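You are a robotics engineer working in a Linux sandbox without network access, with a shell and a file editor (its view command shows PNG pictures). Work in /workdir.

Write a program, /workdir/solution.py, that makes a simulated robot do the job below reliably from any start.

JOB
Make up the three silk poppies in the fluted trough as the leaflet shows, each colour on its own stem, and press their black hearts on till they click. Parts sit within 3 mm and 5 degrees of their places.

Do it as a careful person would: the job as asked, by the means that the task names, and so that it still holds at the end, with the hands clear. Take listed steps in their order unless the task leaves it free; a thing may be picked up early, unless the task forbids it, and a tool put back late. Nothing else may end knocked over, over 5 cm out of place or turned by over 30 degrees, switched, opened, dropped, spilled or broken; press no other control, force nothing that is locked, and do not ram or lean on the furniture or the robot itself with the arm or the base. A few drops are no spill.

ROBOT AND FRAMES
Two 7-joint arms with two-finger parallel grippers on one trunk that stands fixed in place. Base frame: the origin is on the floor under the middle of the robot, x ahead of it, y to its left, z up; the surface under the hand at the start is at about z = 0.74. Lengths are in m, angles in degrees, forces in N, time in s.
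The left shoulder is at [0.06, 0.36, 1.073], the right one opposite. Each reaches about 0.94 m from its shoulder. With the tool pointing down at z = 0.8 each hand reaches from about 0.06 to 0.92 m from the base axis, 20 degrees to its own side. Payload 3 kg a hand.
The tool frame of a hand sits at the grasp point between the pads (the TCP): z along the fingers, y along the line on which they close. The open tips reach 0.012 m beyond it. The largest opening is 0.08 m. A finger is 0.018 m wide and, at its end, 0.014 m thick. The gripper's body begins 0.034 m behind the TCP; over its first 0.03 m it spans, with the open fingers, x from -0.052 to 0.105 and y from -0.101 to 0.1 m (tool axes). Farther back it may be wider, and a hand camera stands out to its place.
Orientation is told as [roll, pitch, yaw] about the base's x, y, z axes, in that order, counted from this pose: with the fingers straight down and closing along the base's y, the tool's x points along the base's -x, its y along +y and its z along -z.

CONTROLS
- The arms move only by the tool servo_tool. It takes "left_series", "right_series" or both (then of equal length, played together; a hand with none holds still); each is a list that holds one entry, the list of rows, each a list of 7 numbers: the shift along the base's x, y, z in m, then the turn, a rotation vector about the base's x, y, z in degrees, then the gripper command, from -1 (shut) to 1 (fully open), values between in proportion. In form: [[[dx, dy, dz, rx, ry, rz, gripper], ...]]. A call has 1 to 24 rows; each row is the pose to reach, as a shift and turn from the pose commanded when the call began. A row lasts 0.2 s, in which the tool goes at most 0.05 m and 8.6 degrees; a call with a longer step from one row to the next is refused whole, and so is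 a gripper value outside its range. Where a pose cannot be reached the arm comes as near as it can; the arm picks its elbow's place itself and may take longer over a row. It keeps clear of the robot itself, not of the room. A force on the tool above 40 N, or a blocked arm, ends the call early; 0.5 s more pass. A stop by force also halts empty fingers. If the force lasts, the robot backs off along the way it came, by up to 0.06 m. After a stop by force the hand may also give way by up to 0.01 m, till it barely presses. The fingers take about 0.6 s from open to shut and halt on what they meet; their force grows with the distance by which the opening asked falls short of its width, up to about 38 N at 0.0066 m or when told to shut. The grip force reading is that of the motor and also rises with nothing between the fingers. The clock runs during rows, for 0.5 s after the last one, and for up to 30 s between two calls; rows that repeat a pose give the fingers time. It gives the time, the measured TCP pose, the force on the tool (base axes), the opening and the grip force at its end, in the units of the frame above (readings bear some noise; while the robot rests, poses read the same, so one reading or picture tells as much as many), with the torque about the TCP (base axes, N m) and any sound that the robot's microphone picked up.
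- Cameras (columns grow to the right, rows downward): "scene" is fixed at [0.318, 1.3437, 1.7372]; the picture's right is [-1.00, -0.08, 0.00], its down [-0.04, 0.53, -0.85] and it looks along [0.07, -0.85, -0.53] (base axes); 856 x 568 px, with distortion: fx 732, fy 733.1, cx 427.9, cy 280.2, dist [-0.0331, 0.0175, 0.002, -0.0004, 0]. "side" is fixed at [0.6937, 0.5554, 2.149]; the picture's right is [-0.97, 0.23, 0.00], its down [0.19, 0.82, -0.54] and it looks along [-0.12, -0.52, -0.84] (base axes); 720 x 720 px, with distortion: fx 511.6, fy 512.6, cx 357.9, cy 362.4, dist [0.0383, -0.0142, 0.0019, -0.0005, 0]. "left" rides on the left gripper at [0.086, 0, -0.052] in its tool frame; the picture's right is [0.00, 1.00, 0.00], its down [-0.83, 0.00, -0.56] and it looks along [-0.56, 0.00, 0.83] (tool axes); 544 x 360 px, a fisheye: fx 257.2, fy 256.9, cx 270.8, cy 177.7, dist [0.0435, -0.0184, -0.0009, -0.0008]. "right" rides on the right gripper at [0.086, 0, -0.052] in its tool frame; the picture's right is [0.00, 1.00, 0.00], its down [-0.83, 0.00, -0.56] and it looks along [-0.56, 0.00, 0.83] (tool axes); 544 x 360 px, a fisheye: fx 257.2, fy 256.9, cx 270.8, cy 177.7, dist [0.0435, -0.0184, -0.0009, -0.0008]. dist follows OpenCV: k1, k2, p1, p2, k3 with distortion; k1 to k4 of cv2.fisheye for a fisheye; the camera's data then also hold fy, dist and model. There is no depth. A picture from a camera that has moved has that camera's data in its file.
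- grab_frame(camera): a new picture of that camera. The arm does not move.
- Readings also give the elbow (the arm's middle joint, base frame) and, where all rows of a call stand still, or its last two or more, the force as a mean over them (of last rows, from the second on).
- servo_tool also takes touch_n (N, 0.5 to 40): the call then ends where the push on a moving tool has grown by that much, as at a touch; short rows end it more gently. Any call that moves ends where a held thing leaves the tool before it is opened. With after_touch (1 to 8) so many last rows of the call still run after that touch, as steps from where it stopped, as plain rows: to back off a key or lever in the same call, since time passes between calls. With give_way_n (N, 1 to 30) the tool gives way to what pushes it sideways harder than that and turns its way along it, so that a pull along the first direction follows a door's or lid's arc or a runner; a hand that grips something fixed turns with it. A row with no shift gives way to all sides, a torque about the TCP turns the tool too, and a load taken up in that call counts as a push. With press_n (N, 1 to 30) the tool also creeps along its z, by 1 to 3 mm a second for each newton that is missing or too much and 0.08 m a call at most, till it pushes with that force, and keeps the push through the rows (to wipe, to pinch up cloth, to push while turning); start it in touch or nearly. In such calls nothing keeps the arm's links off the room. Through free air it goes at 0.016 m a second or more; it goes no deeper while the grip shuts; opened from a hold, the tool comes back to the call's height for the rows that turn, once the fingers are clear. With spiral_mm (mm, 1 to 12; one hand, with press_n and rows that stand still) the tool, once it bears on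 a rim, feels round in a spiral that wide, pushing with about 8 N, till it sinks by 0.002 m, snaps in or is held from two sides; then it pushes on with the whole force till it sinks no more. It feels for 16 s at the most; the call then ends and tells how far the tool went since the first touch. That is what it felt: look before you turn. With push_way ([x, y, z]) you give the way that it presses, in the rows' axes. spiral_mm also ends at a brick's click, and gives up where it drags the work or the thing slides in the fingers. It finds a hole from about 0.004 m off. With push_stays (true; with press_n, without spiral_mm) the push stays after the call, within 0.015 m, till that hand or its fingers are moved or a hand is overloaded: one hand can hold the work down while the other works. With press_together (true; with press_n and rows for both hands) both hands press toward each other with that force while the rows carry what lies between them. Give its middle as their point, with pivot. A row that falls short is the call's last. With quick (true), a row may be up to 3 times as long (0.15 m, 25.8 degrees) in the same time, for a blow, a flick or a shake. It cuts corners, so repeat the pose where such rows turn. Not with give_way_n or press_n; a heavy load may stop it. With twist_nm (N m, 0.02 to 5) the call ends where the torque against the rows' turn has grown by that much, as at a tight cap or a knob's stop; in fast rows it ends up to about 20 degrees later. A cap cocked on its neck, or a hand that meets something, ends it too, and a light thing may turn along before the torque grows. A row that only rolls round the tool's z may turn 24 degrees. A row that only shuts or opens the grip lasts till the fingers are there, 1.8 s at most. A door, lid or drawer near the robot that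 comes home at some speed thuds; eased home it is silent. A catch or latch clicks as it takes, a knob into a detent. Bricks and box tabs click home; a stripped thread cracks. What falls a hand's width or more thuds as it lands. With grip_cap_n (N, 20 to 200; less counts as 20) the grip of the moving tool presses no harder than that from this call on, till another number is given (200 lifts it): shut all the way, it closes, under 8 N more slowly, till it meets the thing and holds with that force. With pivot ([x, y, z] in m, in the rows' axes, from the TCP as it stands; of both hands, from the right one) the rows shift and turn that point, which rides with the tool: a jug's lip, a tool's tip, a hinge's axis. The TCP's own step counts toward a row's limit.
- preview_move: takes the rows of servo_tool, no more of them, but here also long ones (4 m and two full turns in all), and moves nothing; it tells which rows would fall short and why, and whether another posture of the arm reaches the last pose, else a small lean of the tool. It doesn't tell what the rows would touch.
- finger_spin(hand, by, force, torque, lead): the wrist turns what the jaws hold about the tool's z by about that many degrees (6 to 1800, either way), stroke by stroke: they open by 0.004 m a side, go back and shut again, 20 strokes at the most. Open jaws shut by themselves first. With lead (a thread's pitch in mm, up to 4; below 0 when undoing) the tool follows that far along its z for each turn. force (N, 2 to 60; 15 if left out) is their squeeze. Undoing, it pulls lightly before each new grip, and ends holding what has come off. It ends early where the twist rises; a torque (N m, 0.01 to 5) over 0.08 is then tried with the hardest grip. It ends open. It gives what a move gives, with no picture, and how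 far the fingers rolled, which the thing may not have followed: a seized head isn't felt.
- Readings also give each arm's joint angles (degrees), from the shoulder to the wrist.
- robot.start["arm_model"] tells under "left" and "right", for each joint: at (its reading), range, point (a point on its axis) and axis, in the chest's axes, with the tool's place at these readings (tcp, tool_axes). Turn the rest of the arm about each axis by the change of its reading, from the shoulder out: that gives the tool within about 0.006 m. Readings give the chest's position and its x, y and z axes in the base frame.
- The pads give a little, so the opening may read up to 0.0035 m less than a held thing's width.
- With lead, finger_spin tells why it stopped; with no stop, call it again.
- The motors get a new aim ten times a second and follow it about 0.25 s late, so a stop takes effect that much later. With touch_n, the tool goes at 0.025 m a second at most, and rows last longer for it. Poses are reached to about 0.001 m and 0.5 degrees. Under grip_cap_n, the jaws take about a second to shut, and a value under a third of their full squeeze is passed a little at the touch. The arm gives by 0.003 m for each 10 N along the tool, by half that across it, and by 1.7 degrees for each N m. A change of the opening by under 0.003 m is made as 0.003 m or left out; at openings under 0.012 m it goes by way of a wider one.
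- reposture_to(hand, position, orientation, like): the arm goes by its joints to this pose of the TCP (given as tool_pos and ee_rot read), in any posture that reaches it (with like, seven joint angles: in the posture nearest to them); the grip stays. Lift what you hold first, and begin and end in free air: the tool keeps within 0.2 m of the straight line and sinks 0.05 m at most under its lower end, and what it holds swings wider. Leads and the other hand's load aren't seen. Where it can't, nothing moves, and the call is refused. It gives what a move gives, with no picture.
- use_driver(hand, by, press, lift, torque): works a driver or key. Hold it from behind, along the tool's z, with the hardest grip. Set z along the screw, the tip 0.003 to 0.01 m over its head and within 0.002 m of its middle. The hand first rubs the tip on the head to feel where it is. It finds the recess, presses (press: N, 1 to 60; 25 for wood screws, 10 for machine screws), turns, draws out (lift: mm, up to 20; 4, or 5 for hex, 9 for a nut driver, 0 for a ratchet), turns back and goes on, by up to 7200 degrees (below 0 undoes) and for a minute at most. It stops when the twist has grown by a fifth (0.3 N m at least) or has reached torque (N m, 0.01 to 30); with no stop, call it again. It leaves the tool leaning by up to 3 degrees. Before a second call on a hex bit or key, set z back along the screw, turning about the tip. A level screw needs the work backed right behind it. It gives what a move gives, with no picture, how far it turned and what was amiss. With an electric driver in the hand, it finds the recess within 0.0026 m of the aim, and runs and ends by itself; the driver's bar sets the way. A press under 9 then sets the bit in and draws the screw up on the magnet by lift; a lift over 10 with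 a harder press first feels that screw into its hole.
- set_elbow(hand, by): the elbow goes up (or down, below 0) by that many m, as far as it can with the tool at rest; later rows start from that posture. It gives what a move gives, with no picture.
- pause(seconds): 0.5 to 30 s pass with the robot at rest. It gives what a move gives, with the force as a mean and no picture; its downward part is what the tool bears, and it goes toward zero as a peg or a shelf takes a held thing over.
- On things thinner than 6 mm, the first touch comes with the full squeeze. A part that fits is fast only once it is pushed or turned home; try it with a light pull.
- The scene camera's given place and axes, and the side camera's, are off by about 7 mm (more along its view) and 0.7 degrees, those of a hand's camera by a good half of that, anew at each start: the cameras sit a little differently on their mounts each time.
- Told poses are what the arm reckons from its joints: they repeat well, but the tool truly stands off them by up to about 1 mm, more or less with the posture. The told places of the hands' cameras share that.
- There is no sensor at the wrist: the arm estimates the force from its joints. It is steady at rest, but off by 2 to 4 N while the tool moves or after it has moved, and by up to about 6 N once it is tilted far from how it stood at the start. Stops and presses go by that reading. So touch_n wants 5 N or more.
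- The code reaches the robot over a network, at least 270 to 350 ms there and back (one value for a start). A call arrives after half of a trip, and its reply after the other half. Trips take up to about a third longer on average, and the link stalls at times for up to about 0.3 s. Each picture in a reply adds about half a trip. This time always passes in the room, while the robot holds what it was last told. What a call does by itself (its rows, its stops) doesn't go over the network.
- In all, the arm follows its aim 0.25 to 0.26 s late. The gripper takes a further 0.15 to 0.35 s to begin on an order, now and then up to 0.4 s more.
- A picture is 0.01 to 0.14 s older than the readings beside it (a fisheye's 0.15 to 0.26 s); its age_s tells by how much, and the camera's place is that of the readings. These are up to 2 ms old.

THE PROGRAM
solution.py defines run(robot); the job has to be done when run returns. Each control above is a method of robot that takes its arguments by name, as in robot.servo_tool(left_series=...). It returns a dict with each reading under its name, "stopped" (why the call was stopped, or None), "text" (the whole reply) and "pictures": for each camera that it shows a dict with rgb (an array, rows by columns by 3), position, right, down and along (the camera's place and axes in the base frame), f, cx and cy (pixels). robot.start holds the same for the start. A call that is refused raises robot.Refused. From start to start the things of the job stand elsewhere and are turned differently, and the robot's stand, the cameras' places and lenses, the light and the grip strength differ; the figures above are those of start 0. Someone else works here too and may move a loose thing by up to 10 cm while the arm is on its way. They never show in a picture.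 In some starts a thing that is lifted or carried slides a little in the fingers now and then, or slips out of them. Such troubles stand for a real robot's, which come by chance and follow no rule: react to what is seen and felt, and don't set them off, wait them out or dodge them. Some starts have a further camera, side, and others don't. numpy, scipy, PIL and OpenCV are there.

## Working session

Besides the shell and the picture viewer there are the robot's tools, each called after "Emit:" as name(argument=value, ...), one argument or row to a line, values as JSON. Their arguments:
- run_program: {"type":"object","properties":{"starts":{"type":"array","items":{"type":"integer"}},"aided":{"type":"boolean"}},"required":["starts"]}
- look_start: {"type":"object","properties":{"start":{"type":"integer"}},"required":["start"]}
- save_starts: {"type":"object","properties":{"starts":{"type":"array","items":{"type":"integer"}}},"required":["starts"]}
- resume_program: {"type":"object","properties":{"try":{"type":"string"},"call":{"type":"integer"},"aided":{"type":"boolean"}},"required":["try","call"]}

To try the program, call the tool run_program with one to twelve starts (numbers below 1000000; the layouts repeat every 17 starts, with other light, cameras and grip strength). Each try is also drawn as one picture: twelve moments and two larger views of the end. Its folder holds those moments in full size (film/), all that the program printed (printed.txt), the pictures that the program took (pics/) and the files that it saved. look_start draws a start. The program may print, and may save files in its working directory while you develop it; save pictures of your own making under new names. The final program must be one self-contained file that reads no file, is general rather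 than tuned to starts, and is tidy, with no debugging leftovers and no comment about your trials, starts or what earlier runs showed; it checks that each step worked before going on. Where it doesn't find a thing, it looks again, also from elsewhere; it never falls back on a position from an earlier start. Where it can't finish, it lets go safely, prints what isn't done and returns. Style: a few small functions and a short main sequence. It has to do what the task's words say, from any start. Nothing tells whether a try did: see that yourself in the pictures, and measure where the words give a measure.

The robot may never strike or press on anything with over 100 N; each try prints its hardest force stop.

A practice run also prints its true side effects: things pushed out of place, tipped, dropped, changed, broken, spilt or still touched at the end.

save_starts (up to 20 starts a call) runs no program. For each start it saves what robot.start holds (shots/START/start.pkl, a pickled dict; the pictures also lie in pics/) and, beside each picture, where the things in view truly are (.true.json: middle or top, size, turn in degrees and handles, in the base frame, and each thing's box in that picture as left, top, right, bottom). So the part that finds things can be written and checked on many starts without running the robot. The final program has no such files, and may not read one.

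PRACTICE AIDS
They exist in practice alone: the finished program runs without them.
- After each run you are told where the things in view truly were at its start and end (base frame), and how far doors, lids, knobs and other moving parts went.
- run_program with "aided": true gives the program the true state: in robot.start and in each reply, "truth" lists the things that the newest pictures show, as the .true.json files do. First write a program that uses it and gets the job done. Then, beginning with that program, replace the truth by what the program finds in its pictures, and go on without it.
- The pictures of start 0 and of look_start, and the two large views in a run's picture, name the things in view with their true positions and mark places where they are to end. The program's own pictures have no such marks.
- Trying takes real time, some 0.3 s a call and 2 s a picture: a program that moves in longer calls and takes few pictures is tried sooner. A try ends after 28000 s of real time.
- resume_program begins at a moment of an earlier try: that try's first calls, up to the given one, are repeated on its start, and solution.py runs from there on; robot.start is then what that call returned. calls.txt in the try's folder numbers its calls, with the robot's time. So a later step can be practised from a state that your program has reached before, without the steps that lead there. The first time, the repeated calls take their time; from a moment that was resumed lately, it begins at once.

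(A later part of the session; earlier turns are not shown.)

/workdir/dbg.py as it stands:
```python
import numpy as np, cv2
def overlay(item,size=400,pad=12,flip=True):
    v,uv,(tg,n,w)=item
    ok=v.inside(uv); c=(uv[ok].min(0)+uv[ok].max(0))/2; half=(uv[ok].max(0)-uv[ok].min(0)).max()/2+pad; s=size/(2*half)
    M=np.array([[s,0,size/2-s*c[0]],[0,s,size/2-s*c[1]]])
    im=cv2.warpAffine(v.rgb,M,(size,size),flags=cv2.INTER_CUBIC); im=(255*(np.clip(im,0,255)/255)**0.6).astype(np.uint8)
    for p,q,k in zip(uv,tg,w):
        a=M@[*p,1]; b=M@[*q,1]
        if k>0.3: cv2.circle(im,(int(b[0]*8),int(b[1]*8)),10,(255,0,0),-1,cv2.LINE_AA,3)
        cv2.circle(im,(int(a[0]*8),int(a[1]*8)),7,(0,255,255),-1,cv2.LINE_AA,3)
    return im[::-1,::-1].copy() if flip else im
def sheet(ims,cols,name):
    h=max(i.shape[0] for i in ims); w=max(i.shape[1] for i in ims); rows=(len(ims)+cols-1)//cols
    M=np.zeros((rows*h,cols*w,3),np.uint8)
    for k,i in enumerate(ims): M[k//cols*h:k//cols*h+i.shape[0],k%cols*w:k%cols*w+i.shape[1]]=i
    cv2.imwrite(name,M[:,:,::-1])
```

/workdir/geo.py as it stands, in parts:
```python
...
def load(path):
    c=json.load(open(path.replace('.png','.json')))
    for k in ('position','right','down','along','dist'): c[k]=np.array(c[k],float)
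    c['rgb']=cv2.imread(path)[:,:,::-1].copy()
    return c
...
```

Emit:
run_program(
  starts=[102,103,104,105,106,107,108,109,110,112,114,116],
  aided=true,
)

```text
start 102: the program ran to its end; ended at 89 s after 64 calls; force stops 0; side effects: none; picture: runs/019_start102/film.png
truly, at the start (base frame, m): fluted trough middle [0.754, -0.054, 0.767], turned -71.0 degrees; short stem middle [0.86, 0.198, 0.812], turned -90.0 degrees; leaf pair middle [0.802, 0.16, 0.748], turned -65.0 degrees; flower calyx middle [0.645, 0.033, 0.744], turned -36.0 degrees; wide petal ring middle [0.875, -0.28, 0.748], turned -72.0 degrees; small petal cup middle [0.784, -0.439, 0.751], turned -49.0 degrees; long stem middle [0.86, 0.299, 0.842], turned -90.0 degrees; leaf pair middle [0.784, 0.252, 0.748], turned -49.0 degrees; flower calyx middle [0.642, 0.237, 0.744], turned -45.0 degrees; wide petal ring middle [0.774, -0.328, 0.748], turned -58.0 degrees; small petal cup middle [0.626, -0.242, 0.751], turned -56.0 degrees; medium stem middle [0.86, 0.247, 0.827], turned -90.0 degrees; leaf pair middle [0.851, 0.37, 0.748], turned 28.0 degrees; flower calyx middle [0.686, 0.237, 0.744], turned -30.0 degrees; wide petal ring middle [0.882, -0.156, 0.748], turned -39.0 degrees; small petal cup middle [0.582, -0.315, 0.751], turned -9.0 degrees
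truly, at the end (base frame, m): fluted trough middle [0.754, -0.054, 0.767], turned -71.0 degrees; short stem middle [0.86, 0.198, 0.812], turned -90.0 degrees; leaf pair middle [0.802, 0.16, 0.748], turned -65.0 degrees; flower calyx middle [0.645, 0.033, 0.744], turned -36.0 degrees; wide petal ring middle [0.875, -0.28, 0.748], turned -72.0 degrees; small petal cup middle [0.784, -0.439, 0.751], turned -49.0 degrees; long stem middle [0.86, 0.299, 0.842], turned -90.0 degrees; leaf pair middle [0.784, 0.252, 0.748], turned -49.0 degrees; flower calyx middle [0.642, 0.237, 0.744], turned -45.0 degrees; wide petal ring middle [0.774, -0.328, 0.748], turned -58.0 degrees; small petal cup middle [0.626, -0.242, 0.751], turned -56.0 degrees; medium stem middle [0.86, 0.247, 0.827], turned -90.0 degrees; leaf pair middle [0.851, 0.37, 0.748], turned 28.0 degrees; flower calyx middle [0.686, 0.237, 0.744], turned -30.0 degrees; wide petal ring middle [0.882, -0.156, 0.748], turned -39.0 degrees; small petal cup middle [0.582, -0.315, 0.751], turned -9.0 degrees
cal 13 0.26 [ 5.28 -2.17 -2.05] [-0.11  0.2   0.08] [[0.7264, 0.0263, 0.7929], [0.7541, -0.0537, 0.7928], [0.7818, -0.1334, 0.7927]]
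cal 12 0.27 [-0.91 -2.83  0.99] [-0.92  0.13  0.08] [[0.7267, 0.0272, 0.7915], [0.7534, -0.0534, 0.7917], [0.7808, -0.1329, 0.7913]]

start 103: the program ran to its end; ended at 85 s after 64 calls; force stops 0; side effects: none; picture: runs/019_start103/film.png
truly, at the start (base frame, m): fluted trough middle [0.799, -0.043, 0.767], turned -76.0 degrees; short stem middle [0.86, 0.198, 0.812], turned -90.0 degrees; leaf pair middle [0.776, 0.145, 0.748], turned -75.0 degrees; flower calyx middle [0.719, 0.172, 0.744], turned -102.0 degrees; wide petal ring middle [0.874, -0.225, 0.748], turned -92.0 degrees; small petal cup middle [0.607, -0.33, 0.751], turned -54.0 degrees; long stem middle [0.86, 0.299, 0.842], turned -90.0 degrees; leaf pair middle [0.8, 0.265, 0.748], turned -13.0 degrees; flower calyx middle [0.647, 0.251, 0.744], turned -2.0 degrees; wide petal ring middle [0.781, -0.43, 0.748], turned -58.0 degrees; small petal cup middle [0.673, -0.206, 0.751], turned -12.0 degrees; medium stem middle [0.86, 0.247, 0.827], turned -90.0 degrees; leaf pair middle [0.768, 0.363, 0.748], turned -12.0 degrees; flower calyx middle [0.689, 0.315, 0.744], turned 4.0 degrees; wide petal ring middle [0.797, -0.245, 0.748], turned 6.0 degrees; small petal cup middle [0.678, -0.371, 0.751], turned -5.0 degrees
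truly, at the end (base frame, m): fluted trough middle [0.799, -0.043, 0.767], turned -76.0 degrees; short stem middle [0.86, 0.198, 0.812], turned -90.0 degrees; leaf pair middle [0.776, 0.145, 0.748], turned -75.0 degrees; flower calyx middle [0.719, 0.172, 0.744], turned -102.0 degrees; wide petal ring middle [0.874, -0.225, 0.748], turned -92.0 degrees; small petal cup middle [0.607, -0.33, 0.751], turned -54.0 degrees; long stem middle [0.86, 0.299, 0.842], turned -90.0 degrees; leaf pair middle [0.8, 0.265, 0.748], turned -13.0 degrees; flower calyx middle [0.647, 0.251, 0.744], turned -2.0 degrees; wide petal ring middle [0.781, -0.43, 0.748], turned -58.0 degrees; small petal cup middle [0.673, -0.206, 0.751], turned -12.0 degrees; medium stem middle [0.86, 0.247, 0.827], turned -90.0 degrees; leaf pair middle [0.768, 0.363, 0.748], turned -12.0 degrees; flower calyx middle [0.689, 0.315, 0.744], turned 4.0 degrees; wide petal ring middle [0.797, -0.245, 0.748], turned 6.0 degrees; small petal cup middle [0.678, -0.371, 0.751], turned -5.0 degrees
cal 10 0.11 [-2.42  0.5   6.03] [-0.09 -0.04 -0.02] [[0.7787, 0.0399, 0.7969], [0.7995, -0.0429, 0.7965], [0.8204, -0.1261, 0.7962]]
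cal 15 0.21 [-0.24 -2.2   6.68] [ 0.1  -0.17 -0.72] [[0.7796, 0.0384, 0.7904], [0.7995, -0.0439, 0.7897], [0.8192, -0.1261, 0.7891]]

start 104: the program ran to its end; ended at 83 s after 64 calls; force stops 0; side effects: none; picture: runs/019_start104/film.png
truly, at the start (base frame, m): fluted trough middle [0.777, -0.034, 0.767], turned -91.0 degrees; short stem middle [0.86, 0.198, 0.812], turned -90.0 degrees; leaf pair middle [0.8, 0.159, 0.748], turned -62.0 degrees; flower calyx middle [0.709, 0.18, 0.744], turned -92.0 degrees; wide petal ring middle [0.84, -0.313, 0.748], turned -72.0 degrees; small petal cup middle [0.672, -0.437, 0.751], turned -42.0 degrees; long stem middle [0.86, 0.299, 0.842], turned -90.0 degrees; leaf pair middle [0.745, 0.275, 0.748], turned -5.0 degrees; flower calyx middle [0.589, 0.167, 0.744], turned -13.0 degrees; wide petal ring middle [0.785, -0.446, 0.748], turned -54.0 degrees; small petal cup middle [0.622, -0.138, 0.751], turned -49.0 degrees; medium stem middle [0.86, 0.247, 0.827], turned -90.0 degrees; leaf pair middle [0.873, 0.38, 0.748], turned -3.0 degrees; flower calyx middle [0.811, 0.26, 0.744], turned -11.0 degrees; wide petal ring middle [0.77, -0.206, 0.748], turned -11.0 degrees; small petal cup middle [0.666, -0.284, 0.751], turned 6.0 degrees
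truly, at the end (base frame, m): fluted trough middle [0.777, -0.034, 0.767], turned -91.0 degrees; short stem middle [0.86, 0.198, 0.812], turned -90.0 degrees; leaf pair middle [0.8, 0.159, 0.748], turned -62.0 degrees; flower calyx middle [0.709, 0.18, 0.744], turned -92.0 degrees; wide petal ring middle [0.84, -0.313, 0.748], turned -72.0 degrees; small petal cup middle [0.672, -0.437, 0.751], turned -42.0 degrees; long stem middle [0.86, 0.299, 0.842], turned -90.0 degrees; leaf pair middle [0.745, 0.275, 0.748], turned -5.0 degrees; flower calyx middle [0.589, 0.167, 0.744], turned -13.0 degrees; wide petal ring middle [0.785, -0.446, 0.748], turned -54.0 degrees; small petal cup middle [0.622, -0.138, 0.751], turned -49.0 degrees; medium stem middle [0.86, 0.247, 0.827], turned -90.0 degrees; leaf pair middle [0.873, 0.38, 0.748], turned -3.0 degrees; flower calyx middle [0.811, 0.26, 0.744], turned -11.0 degrees; wide petal ring middle [0.77, -0.206, 0.748], turned -11.0 degrees; small petal cup middle [0.666, -0.284, 0.751], turned 6.0 degrees
cal 15 0.34 [-0.16 -2.87  3.73] [ 0.21 -0.25 -0.04] [[0.7783, 0.0514, 0.7912], [0.7766, -0.034, 0.7906], [0.775, -0.1195, 0.79]]
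cal 14 0.2 [ 0.94 -0.37 -1.02] [-0.1   0.45  0.27] [[0.7807, 0.05, 0.7938], [0.7782, -0.0353, 0.7944], [0.776, -0.1203, 0.7949]]

start 105: the program ran to its end; ended at 89 s after 64 calls; force stops 0; side effects: none; picture: runs/019_start105/film.png
truly, at the start (base frame, m): fluted trough middle [0.731, -0.046, 0.767], turned -102.0 degrees; short stem middle [0.86, 0.198, 0.812], turned -90.0 degrees; leaf pair middle [0.76, 0.159, 0.748], turned -63.0 degrees; flower calyx middle [0.673, 0.182, 0.744], turned -81.0 degrees; wide petal ring middle [0.822, -0.33, 0.748], turned -73.0 degrees; small petal cup middle [0.611, -0.379, 0.751], turned -54.0 degrees; long stem middle [0.86, 0.299, 0.842], turned -90.0 degrees; leaf pair middle [0.754, 0.245, 0.748], turned -14.0 degrees; flower calyx middle [0.628, 0.179, 0.744], turned 0.0 degrees; wide petal ring middle [0.84, -0.448, 0.748], turned -62.0 degrees; small petal cup middle [0.608, -0.112, 0.751], turned -4.0 degrees; medium stem middle [0.86, 0.247, 0.827], turned -90.0 degrees; leaf pair middle [0.657, 0.348, 0.748], turned 5.0 degrees; flower calyx middle [0.773, 0.302, 0.744], turned -15.0 degrees; wide petal ring middle [0.78, -0.239, 0.748], turned -34.0 degrees; small petal cup middle [0.659, -0.304, 0.751], turned 34.0 degrees
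truly, at the end (base frame, m): fluted trough middle [0.804, -0.07, 0.767], turned -100.0 degrees; short stem middle [0.86, 0.198, 0.812], turned -90.0 degrees; leaf pair middle [0.76, 0.159, 0.748], turned -63.0 degrees; flower calyx middle [0.673, 0.182, 0.744], turned -81.0 degrees; wide petal ring middle [0.822, -0.33, 0.748], turned -73.0 degrees; small petal cup middle [0.611, -0.379, 0.751], turned -54.0 degrees; long stem middle [0.86, 0.299, 0.842], turned -90.0 degrees; leaf pair middle [0.754, 0.245, 0.748], turned -14.0 degrees; flower calyx middle [0.628, 0.179, 0.744], turned 0.0 degrees; wide petal ring middle [0.84, -0.448, 0.748], turned -62.0 degrees; small petal cup middle [0.608, -0.112, 0.751], turned -4.0 degrees; medium stem middle [0.86, 0.247, 0.827], turned -90.0 degrees; leaf pair middle [0.657, 0.348, 0.748], turned 5.0 degrees; flower calyx middle [0.773, 0.302, 0.744], turned -15.0 degrees; wide petal ring middle [0.78, -0.239, 0.748], turned -34.0 degrees; small petal cup middle [0.659, -0.304, 0.751], turned 34.0 degrees
cal 3 0.0 [-0.  0. -0.] [0. 0. 0.] [[0.748, 0.0408, 0.7913], [0.731, -0.0438, 0.7907], [0.7133, -0.1282, 0.791]]
  ret = _var(a, axis=axis, dtype=dtype, out=out, ddof=ddof,
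  arrmean = um.true_divide(arrmean, div, out=arrmean,
  ret = ret.dtype.type(ret / rcount)
cal 0 nan [0. 0. 0.] [0. 0. 0.] [[0.7487, 0.0371, 0.7925], [0.731, -0.046, 0.7925], [0.7133, -0.1291, 0.7925]]

start 106: the program ran to its end; ended at 86 s after 64 calls; force stops 0; side effects: none; picture: runs/019_start106/film.png
truly, at the start (base frame, m): fluted trough middle [0.767, -0.054, 0.767], turned -68.0 degrees; short stem middle [0.86, 0.198, 0.812], turned -90.0 degrees; leaf pair middle [0.781, 0.148, 0.748], turned -86.0 degrees; flower calyx middle [0.694, 0.153, 0.744], turned -97.0 degrees; wide petal ring middle [0.854, -0.303, 0.748], turned -90.0 degrees; small petal cup middle [0.676, -0.389, 0.751], turned -99.0 degrees; long stem middle [0.86, 0.299, 0.842], turned -90.0 degrees; leaf pair middle [0.798, 0.226, 0.748], turned -30.0 degrees; flower calyx middle [0.822, 0.103, 0.744], turned -9.0 degrees; wide petal ring middle [0.879, -0.433, 0.748], turned -61.0 degrees; small petal cup middle [0.626, -0.226, 0.751], turned -38.0 degrees; medium stem middle [0.86, 0.247, 0.827], turned -90.0 degrees; leaf pair middle [0.726, 0.377, 0.748], turned 4.0 degrees; flower calyx middle [0.8, 0.278, 0.744], turned -5.0 degrees; wide petal ring middle [0.759, -0.27, 0.748], turned -10.0 degrees; small petal cup middle [0.592, -0.326, 0.751], turned 14.0 degrees
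truly, at the end (base frame, m): fluted trough middle [0.767, -0.054, 0.767], turned -68.0 degrees; short stem middle [0.86, 0.198, 0.812], turned -90.0 degrees; leaf pair middle [0.781, 0.148, 0.748], turned -86.0 degrees; flower calyx middle [0.694, 0.153, 0.744], turned -97.0 degrees; wide petal ring middle [0.854, -0.303, 0.748], turned -90.0 degrees; small petal cup middle [0.676, -0.389, 0.751], turned -99.0 degrees; long stem middle [0.86, 0.299, 0.842], turned -90.0 degrees; leaf pair middle [0.798, 0.226, 0.748], turned -30.0 degrees; flower calyx middle [0.822, 0.103, 0.744], turned -9.0 degrees; wide petal ring middle [0.879, -0.433, 0.748], turned -61.0 degrees; small petal cup middle [0.626, -0.226, 0.751], turned -38.0 degrees; medium stem middle [0.86, 0.247, 0.827], turned -90.0 degrees; leaf pair middle [0.726, 0.377, 0.748], turned 4.0 degrees; flower calyx middle [0.8, 0.278, 0.744], turned -5.0 degrees; wide petal ring middle [0.759, -0.27, 0.748], turned -10.0 degrees; small petal cup middle [0.592, -0.326, 0.751], turned 14.0 degrees
cal 13 0.19 [ 1.34  2.85 -2.32] [-0.04  0.29  0.1 ] [[0.7357, 0.0246, 0.7925], [0.7674, -0.0543, 0.7925], [0.7993, -0.1336, 0.7925]]
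cal 14 0.23 [-6.17  0.01  1.13] [ 0.07  0.42 -0.28] [[0.7369, 0.0259, 0.7917], [0.768, -0.0531, 0.7915], [0.7991, -0.1319, 0.7912]]

start 107: the program ran to its end; ended at 83 s after 64 calls; force stops 0; side effects: none; picture: runs/019_start107/film.png
truly, at the start (base frame, m): fluted trough middle [0.721, -0.039, 0.767], turned -87.0 degrees; short stem middle [0.86, 0.198, 0.812], turned -90.0 degrees; leaf pair middle [0.808, 0.081, 0.748], turned -69.0 degrees; flower calyx middle [0.655, 0.184, 0.744], turned -92.0 degrees; wide petal ring middle [0.815, -0.313, 0.748], turned -75.0 degrees; small petal cup middle [0.692, -0.405, 0.751], turned -89.0 degrees; long stem middle [0.86, 0.299, 0.842], turned -90.0 degrees; leaf pair middle [0.785, 0.22, 0.748], turned -17.0 degrees; flower calyx middle [0.569, 0.168, 0.744], turned -19.0 degrees; wide petal ring middle [0.853, -0.422, 0.748], turned -19.0 degrees; small petal cup middle [0.584, -0.208, 0.751], turned -48.0 degrees; medium stem middle [0.86, 0.247, 0.827], turned -90.0 degrees; leaf pair middle [0.785, 0.352, 0.748], turned 25.0 degrees; flower calyx middle [0.648, 0.274, 0.744], turned -30.0 degrees; wide petal ring middle [0.874, -0.193, 0.748], turned 27.0 degrees; small petal cup middle [0.699, -0.346, 0.751], turned -15.0 degrees
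truly, at the end (base frame, m): fluted trough middle [0.721, -0.039, 0.767], turned -87.0 degrees; short stem middle [0.86, 0.198, 0.812], turned -90.0 degrees; leaf pair middle [0.808, 0.081, 0.748], turned -69.0 degrees; flower calyx middle [0.655, 0.184, 0.744], turned -92.0 degrees; wide petal ring middle [0.815, -0.313, 0.748], turned -75.0 degrees; small petal cup middle [0.692, -0.405, 0.751], turned -89.0 degrees; long stem middle [0.86, 0.299, 0.842], turned -90.0 degrees; leaf pair middle [0.785, 0.22, 0.748], turned -17.0 degrees; flower calyx middle [0.569, 0.168, 0.744], turned -19.0 degrees; wide petal ring middle [0.853, -0.422, 0.748], turned -19.0 degrees; small petal cup middle [0.584, -0.208, 0.751], turned -48.0 degrees; medium stem middle [0.86, 0.247, 0.827], turned -90.0 degrees; leaf pair middle [0.785, 0.352, 0.748], turned 25.0 degrees; flower calyx middle [0.648, 0.274, 0.744], turned -30.0 degrees; wide petal ring middle [0.874, -0.193, 0.748], turned 27.0 degrees; small petal cup middle [0.699, -0.346, 0.751], turned -15.0 degrees
cal 14 0.18 [ 5.51  0.65 -1.32] [-0.29  0.02 -0.02] [[0.7161, 0.0456, 0.7938], [0.7211, -0.0395, 0.7944], [0.7261, -0.1245, 0.7949]]
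cal 14 0.38 [ 1.37  2.18 -7.42] [-0.   -0.44 -0.22] [[0.7154, 0.0477, 0.7942], [0.7208, -0.0383, 0.7947], [0.7266, -0.1239, 0.7949]]

start 108: the program ran to its end; ended at 94 s after 64 calls; force stops 0; side effects: none; picture: runs/019_start108/film.png
truly, at the start (base frame, m): fluted trough middle [0.782, -0.044, 0.767], turned -91.0 degrees; short stem middle [0.86, 0.198, 0.812], turned -90.0 degrees; leaf pair middle [0.794, 0.134, 0.748], turned -91.0 degrees; flower calyx middle [0.714, 0.056, 0.744], turned -87.0 degrees; wide petal ring middle [0.829, -0.309, 0.748], turned -79.0 degrees; small petal cup middle [0.609, -0.425, 0.751], turned -86.0 degrees; long stem middle [0.86, 0.299, 0.842], turned -90.0 degrees; leaf pair middle [0.804, 0.249, 0.748], turned -64.0 degrees; flower calyx middle [0.715, 0.231, 0.744], turned -60.0 degrees; wide petal ring middle [0.897, -0.43, 0.748], turned -33.0 degrees; small petal cup middle [0.615, -0.184, 0.751], turned -51.0 degrees; medium stem middle [0.86, 0.247, 0.827], turned -90.0 degrees; leaf pair middle [0.787, 0.397, 0.748], turned 4.0 degrees; flower calyx middle [0.594, 0.176, 0.744], turned -10.0 degrees; wide petal ring middle [0.811, -0.212, 0.748], turned -3.0 degrees; small petal cup middle [0.653, -0.262, 0.751], turned -13.0 degrees
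truly, at the end (base frame, m): fluted trough middle [0.782, -0.044, 0.767], turned -91.0 degrees; short stem middle [0.86, 0.198, 0.812], turned -90.0 degrees; leaf pair middle [0.794, 0.134, 0.748], turned -91.0 degrees; flower calyx middle [0.714, 0.056, 0.744], turned -87.0 degrees; wide petal ring middle [0.829, -0.309, 0.748], turned -79.0 degrees; small petal cup middle [0.609, -0.425, 0.751], turned -86.0 degrees; long stem middle [0.86, 0.299, 0.842], turned -90.0 degrees; leaf pair middle [0.804, 0.249, 0.748], turned -64.0 degrees; flower calyx middle [0.715, 0.231, 0.744], turned -60.0 degrees; wide petal ring middle [0.897, -0.43, 0.748], turned -33.0 degrees; small petal cup middle [0.615, -0.184, 0.751], turned -51.0 degrees; medium stem middle [0.86, 0.247, 0.827], turned -90.0 degrees; leaf pair middle [0.787, 0.397, 0.748], turned 4.0 degrees; flower calyx middle [0.594, 0.176, 0.744], turned -10.0 degrees; wide petal ring middle [0.811, -0.212, 0.748], turned -3.0 degrees; small petal cup middle [0.653, -0.262, 0.751], turned -13.0 degrees
cal 15 0.38 [ 0.08 -0.03  6.29] [ 0.38 -0.09 -0.37] [[0.7834, 0.0396, 0.7911], [0.7816, -0.0445, 0.7908], [0.7802, -0.1286, 0.7904]]
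cal 14 0.14 [-1.31 -0.03 -5.88] [-0.16 -0.28 -0.62] [[0.7828, 0.042, 0.7923], [0.7825, -0.0422, 0.7917], [0.7817, -0.1271, 0.7917]]

start 109: the program ran to its end; ended at 85 s after 64 calls; force stops 0; side effects: none; picture: runs/019_start109/film.png
truly, at the start (base frame, m): fluted trough middle [0.742, -0.038, 0.767], turned -111.0 degrees; short stem middle [0.86, 0.198, 0.812], turned -90.0 degrees; leaf pair middle [0.783, 0.144, 0.748], turned -83.0 degrees; flower calyx middle [0.613, 0.05, 0.744], turned -59.0 degrees; wide petal ring middle [0.872, -0.288, 0.748], turned -55.0 degrees; small petal cup middle [0.722, -0.438, 0.751], turned -86.0 degrees; long stem middle [0.86, 0.299, 0.842], turned -90.0 degrees; leaf pair middle [0.761, 0.216, 0.748], turned 0.0 degrees; flower calyx middle [0.693, 0.157, 0.744], turned -48.0 degrees; wide petal ring middle [0.756, -0.318, 0.748], turned -48.0 degrees; small petal cup middle [0.662, -0.232, 0.751], turned -29.0 degrees; medium stem middle [0.86, 0.247, 0.827], turned -90.0 degrees; leaf pair middle [0.734, 0.396, 0.748], turned 18.0 degrees; flower calyx middle [0.747, 0.31, 0.744], turned 21.0 degrees; wide petal ring middle [0.779, -0.227, 0.748], turned -3.0 degrees; small petal cup middle [0.574, -0.331, 0.751], turned 6.0 degrees
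truly, at the end (base frame, m): fluted trough middle [0.742, -0.038, 0.767], turned -111.0 degrees; short stem middle [0.86, 0.198, 0.812], turned -90.0 degrees; leaf pair middle [0.783, 0.144, 0.748], turned -83.0 degrees; flower calyx middle [0.613, 0.05, 0.744], turned -59.0 degrees; wide petal ring middle [0.872, -0.288, 0.748], turned -55.0 degrees; small petal cup middle [0.722, -0.438, 0.751], turned -86.0 degrees; long stem middle [0.86, 0.299, 0.842], turned -90.0 degrees; leaf pair middle [0.761, 0.216, 0.748], turned 0.0 degrees; flower calyx middle [0.693, 0.157, 0.744], turned -48.0 degrees; wide petal ring middle [0.756, -0.318, 0.748], turned -48.0 degrees; small petal cup middle [0.662, -0.232, 0.751], turned -29.0 degrees; medium stem middle [0.86, 0.247, 0.827], turned -90.0 degrees; leaf pair middle [0.734, 0.396, 0.748], turned 18.0 degrees; flower calyx middle [0.747, 0.31, 0.744], turned 21.0 degrees; wide petal ring middle [0.779, -0.227, 0.748], turned -3.0 degrees; small petal cup middle [0.574, -0.331, 0.751], turned 6.0 degrees
cal 14 0.14 [-2.07  2.28 -5.15] [-0.14 -0.19 -0.11] [[0.7726, 0.0424, 0.7937], [0.7426, -0.0374, 0.794], [0.7126, -0.117, 0.7944]]
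cal 14 0.21 [-1.48  2.92  6.76] [ 0.01 -0.64 -0.01] [[0.7733, 0.0432, 0.7928], [0.7423, -0.0373, 0.7929], [0.7116, -0.117, 0.7928]]

start 110: the program ran to its end; ended at 97 s after 64 calls; force stops 0; side effects: none; picture: runs/019_start110/film.png
truly, at the start (base frame, m): fluted trough middle [0.75, -0.033, 0.767], turned -103.0 degrees; short stem middle [0.86, 0.198, 0.812], turned -90.0 degrees; leaf pair middle [0.765, 0.154, 0.748], turned -70.0 degrees; flower calyx middle [0.582, 0.125, 0.744], turned -60.0 degrees; wide petal ring middle [0.887, -0.284, 0.748], turned -107.0 degrees; small petal cup middle [0.584, -0.434, 0.751], turned -87.0 degrees; long stem middle [0.86, 0.299, 0.842], turned -90.0 degrees; leaf pair middle [0.786, 0.241, 0.748], turned -33.0 degrees; flower calyx middle [0.682, 0.129, 0.744], turned -10.0 degrees; wide petal ring middle [0.867, -0.455, 0.748], turned -25.0 degrees; small petal cup middle [0.596, -0.165, 0.751], turned -7.0 degrees; medium stem middle [0.86, 0.247, 0.827], turned -90.0 degrees; leaf pair middle [0.744, 0.382, 0.748], turned 7.0 degrees; flower calyx middle [0.721, 0.298, 0.744], turned 8.0 degrees; wide petal ring middle [0.778, -0.217, 0.748], turned 11.0 degrees; small petal cup middle [0.8, -0.375, 0.751], turned 37.0 degrees
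truly, at the end (base frame, m): fluted trough middle [0.75, -0.033, 0.767], turned -103.0 degrees; short stem middle [0.86, 0.198, 0.812], turned -90.0 degrees; leaf pair middle [0.765, 0.154, 0.748], turned -70.0 degrees; flower calyx middle [0.582, 0.125, 0.744], turned -60.0 degrees; wide petal ring middle [0.887, -0.284, 0.748], turned -107.0 degrees; small petal cup middle [0.584, -0.434, 0.751], turned -87.0 degrees; long stem middle [0.86, 0.299, 0.842], turned -90.0 degrees; leaf pair middle [0.786, 0.241, 0.748], turned -33.0 degrees; flower calyx middle [0.682, 0.129, 0.744], turned -10.0 degrees; wide petal ring middle [0.867, -0.455, 0.748], turned -25.0 degrees; small petal cup middle [0.596, -0.165, 0.751], turned -7.0 degrees; medium stem middle [0.86, 0.247, 0.827], turned -90.0 degrees; leaf pair middle [0.744, 0.382, 0.748], turned 7.0 degrees; flower calyx middle [0.721, 0.298, 0.744], turned 8.0 degrees; wide petal ring middle [0.778, -0.217, 0.748], turned 11.0 degrees; small petal cup middle [0.8, -0.375, 0.751], turned 37.0 degrees
cal 12 0.08 [ 0.6  -2.58 -3.96] [-0.23  0.41  0.27] [[0.7703, 0.0495, 0.7907], [0.7504, -0.0331, 0.7905], [0.7304, -0.1155, 0.7906]]
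cal 13 0.2 [ 2.49 -1.02 -0.43] [ 0.03 -0.14 -0.21] [[0.7694, 0.0488, 0.7892], [0.7496, -0.0341, 0.7892], [0.7296, -0.1167, 0.7893]]

start 112: the program ran to its end; ended at 83 s after 64 calls; force stops 0; side effects: none; picture: runs/019_start112/film.png
truly, at the start (base frame, m): fluted trough middle [0.751, -0.034, 0.767], turned -101.0 degrees; short stem middle [0.86, 0.198, 0.812], turned -90.0 degrees; leaf pair middle [0.877, 0.026, 0.748], turned -68.0 degrees; flower calyx middle [0.692, 0.12, 0.744], turned -93.0 degrees; wide petal ring middle [0.797, -0.326, 0.748], turned -92.0 degrees; small petal cup middle [0.72, -0.436, 0.751], turned -38.0 degrees; long stem middle [0.86, 0.299, 0.842], turned -90.0 degrees; leaf pair middle [0.768, 0.218, 0.748], turned -19.0 degrees; flower calyx middle [0.607, 0.203, 0.744], turned -22.0 degrees; wide petal ring middle [0.823, -0.43, 0.748], turned -7.0 degrees; small petal cup middle [0.713, -0.262, 0.751], turned -54.0 degrees; medium stem middle [0.86, 0.247, 0.827], turned -90.0 degrees; leaf pair middle [0.829, 0.378, 0.748], turned -2.0 degrees; flower calyx middle [0.747, 0.264, 0.744], turned 14.0 degrees; wide petal ring middle [0.855, -0.224, 0.748], turned 7.0 degrees; small petal cup middle [0.594, -0.286, 0.751], turned 15.0 degrees
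truly, at the end (base frame, m): fluted trough middle [0.751, -0.034, 0.767], turned -101.0 degrees; short stem middle [0.86, 0.198, 0.812], turned -90.0 degrees; leaf pair middle [0.877, 0.026, 0.748], turned -68.0 degrees; flower calyx middle [0.692, 0.12, 0.744], turned -93.0 degrees; wide petal ring middle [0.797, -0.326, 0.748], turned -92.0 degrees; small petal cup middle [0.72, -0.436, 0.751], turned -38.0 degrees; long stem middle [0.86, 0.299, 0.842], turned -90.0 degrees; leaf pair middle [0.768, 0.218, 0.748], turned -19.0 degrees; flower calyx middle [0.607, 0.203, 0.744], turned -22.0 degrees; wide petal ring middle [0.823, -0.43, 0.748], turned -7.0 degrees; small petal cup middle [0.713, -0.262, 0.751], turned -54.0 degrees; medium stem middle [0.86, 0.247, 0.827], turned -90.0 degrees; leaf pair middle [0.829, 0.378, 0.748], turned -2.0 degrees; flower calyx middle [0.747, 0.264, 0.744], turned 14.0 degrees; wide petal ring middle [0.855, -0.224, 0.748], turned 7.0 degrees; small petal cup middle [0.594, -0.286, 0.751], turned 15.0 degrees
cal 14 0.17 [-0.83 -0.3  -2.67] [-0.35  0.29  0.05] [[0.7676, 0.0493, 0.7903], [0.7514, -0.0331, 0.7908], [0.7355, -0.1161, 0.7911]]
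short left [0.877 0.026 0.99 ] [0.8642 0.0258 0.9842]
short left [0.877 0.026 0.825] [0.8693 0.0262 0.8946]
short left [0.869 0.026 1.055] [0.8673 0.0279 0.9801]
cal 15 0.25 [ 0.15 -0.17  2.12] [ 0.28 -0.22  0.05] [[0.7668, 0.0477, 0.7917], [0.7504, -0.0358, 0.7919], [0.7342, -0.1185, 0.7921]]

start 114: the program ran to its end; ended at 86 s after 64 calls; force stops 0; side effects: none; picture: runs/019_start114/film.png
truly, at the start (base frame, m): fluted trough middle [0.759, -0.05, 0.767], turned -114.0 degrees; short stem middle [0.86, 0.198, 0.812], turned -90.0 degrees; leaf pair middle [0.815, 0.145, 0.748], turned -63.0 degrees; flower calyx middle [0.626, 0.092, 0.744], turned -37.0 degrees; wide petal ring middle [0.785, -0.328, 0.748], turned -75.0 degrees; small petal cup middle [0.606, -0.428, 0.751], turned -41.0 degrees; long stem middle [0.86, 0.299, 0.842], turned -90.0 degrees; leaf pair middle [0.747, 0.178, 0.748], turned -54.0 degrees; flower calyx middle [0.676, 0.233, 0.744], turned -50.0 degrees; wide petal ring middle [0.78, -0.43, 0.748], turned -12.0 degrees; small petal cup middle [0.61, -0.242, 0.751], turned -12.0 degrees; medium stem middle [0.86, 0.247, 0.827], turned -90.0 degrees; leaf pair middle [0.662, 0.385, 0.748], turned 33.0 degrees; flower calyx middle [0.619, 0.32, 0.744], turned 7.0 degrees; wide petal ring middle [0.76, -0.232, 0.748], turned -6.0 degrees; small petal cup middle [0.696, -0.317, 0.751], turned -22.0 degrees
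truly, at the end (base frame, m): fluted trough middle [0.759, -0.05, 0.767], turned -114.0 degrees; short stem middle [0.86, 0.198, 0.812], turned -90.0 degrees; leaf pair middle [0.815, 0.145, 0.748], turned -63.0 degrees; flower calyx middle [0.626, 0.092, 0.744], turned -37.0 degrees; wide petal ring middle [0.785, -0.328, 0.748], turned -75.0 degrees; small petal cup middle [0.606, -0.428, 0.751], turned -41.0 degrees; long stem middle [0.86, 0.299, 0.842], turned -90.0 degrees; leaf pair middle [0.747, 0.178, 0.748], turned -54.0 degrees; flower calyx middle [0.676, 0.233, 0.744], turned -50.0 degrees; wide petal ring middle [0.78, -0.43, 0.748], turned -12.0 degrees; small petal cup middle [0.61, -0.242, 0.751], turned -12.0 degrees; medium stem middle [0.86, 0.247, 0.827], turned -90.0 degrees; leaf pair middle [0.662, 0.385, 0.748], turned 33.0 degrees; flower calyx middle [0.619, 0.32, 0.744], turned 7.0 degrees; wide petal ring middle [0.76, -0.232, 0.748], turned -6.0 degrees; small petal cup middle [0.696, -0.317, 0.751], turned -22.0 degrees
cal 6 0.11 [-0.8   2.07  2.47] [0.13 0.04 0.01] [[0.7942, 0.0277, 0.7996], [0.7569, -0.053, 0.8004], [0.7244, -0.1277, 0.7925]]
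cal 14 0.11 [-0.48 -1.78 -2.75] [-0.22 -0.13 -0.1 ] [[0.7948, 0.0277, 0.7909], [0.7591, -0.0507, 0.7914], [0.724, -0.1283, 0.7917]]

start 116: the program ran to its end; ended at 87 s after 64 calls; force stops 0; side effects: none; picture: runs/019_start116/film.png
truly, at the start (base frame, m): fluted trough middle [0.727, -0.051, 0.767], turned -102.0 degrees; short stem middle [0.86, 0.198, 0.812], turned -90.0 degrees; leaf pair middle [0.862, 0.083, 0.748], turned -40.0 degrees; flower calyx middle [0.604, 0.075, 0.744], turned -36.0 degrees; wide petal ring middle [0.767, -0.321, 0.748], turned -65.0 degrees; small petal cup middle [0.572, -0.418, 0.751], turned -70.0 degrees; long stem middle [0.86, 0.299, 0.842], turned -90.0 degrees; leaf pair middle [0.744, 0.205, 0.748], turned -48.0 degrees; flower calyx middle [0.787, 0.108, 0.744], turned -30.0 degrees; wide petal ring middle [0.749, -0.447, 0.748], turned 0.0 degrees; small petal cup middle [0.604, -0.194, 0.751], turned -16.0 degrees; medium stem middle [0.86, 0.247, 0.827], turned -90.0 degrees; leaf pair middle [0.779, 0.283, 0.748], turned 3.0 degrees; flower calyx middle [0.682, 0.304, 0.744], turned -5.0 degrees; wide petal ring middle [0.856, -0.151, 0.748], turned -7.0 degrees; small petal cup middle [0.78, -0.218, 0.751], turned -2.0 degrees
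truly, at the end (base frame, m): fluted trough middle [0.727, -0.051, 0.767], turned -102.0 degrees; short stem middle [0.86, 0.198, 0.812], turned -90.0 degrees; leaf pair middle [0.862, 0.083, 0.748], turned -40.0 degrees; flower calyx middle [0.604, 0.075, 0.744], turned -36.0 degrees; wide petal ring middle [0.767, -0.321, 0.748], turned -65.0 degrees; small petal cup middle [0.572, -0.418, 0.751], turned -70.0 degrees; long stem middle [0.86, 0.299, 0.842], turned -90.0 degrees; leaf pair middle [0.744, 0.205, 0.748], turned -48.0 degrees; flower calyx middle [0.787, 0.108, 0.744], turned -30.0 degrees; wide petal ring middle [0.749, -0.447, 0.748], turned 0.0 degrees; small petal cup middle [0.604, -0.194, 0.751], turned -16.0 degrees; medium stem middle [0.86, 0.247, 0.827], turned -90.0 degrees; leaf pair middle [0.779, 0.283, 0.748], turned 3.0 degrees; flower calyx middle [0.682, 0.304, 0.744], turned -5.0 degrees; wide petal ring middle [0.856, -0.151, 0.748], turned -7.0 degrees; small petal cup middle [0.78, -0.218, 0.751], turned -2.0 degrees
cal 14 0.37 [ 0.34  0.12 -0.71] [ 0.05  0.08 -0.07] [[0.7438, 0.0312, 0.7905], [0.7259, -0.0521, 0.7902], [0.7081, -0.1358, 0.7898]]
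cal 13 0.28 [-1.54  1.45  2.1 ] [0.25 0.42 0.04] [[0.7451, 0.0326, 0.792], [0.7279, -0.0507, 0.7917], [0.7107, -0.1336, 0.7913]]
```

```bash
cd /workdir
cat > t.py <<'E'
import pickle,glob,cv2,numpy as np
from dbg import sheet
ims=[];f2=[]
for f in sorted(glob.glob('runs/019*/e.pkl')):
    L=pickle.load(open(f,'rb'))
    ims+=[cv2.resize(L[s][k]['rgb'][::-1,::-1],None,fx=0.72,fy=0.72,interpolation=cv2.INTER_AREA) for s,k in (('left',1),('right',0))]
    f2.append(cv2.resize((255*(L['parts'][0][1]['rgb'][::-1,::-1][20:130,100:220]/255)**0.6).astype(np.uint8),None,fx=3.3,fy=3.3,interpolation=cv2.INTER_CUBIC))
sheet(ims,4,'v/a.png'); sheet(f2,4,'v/b.png')
E
python3 t.py
```

```text
(no output)
```

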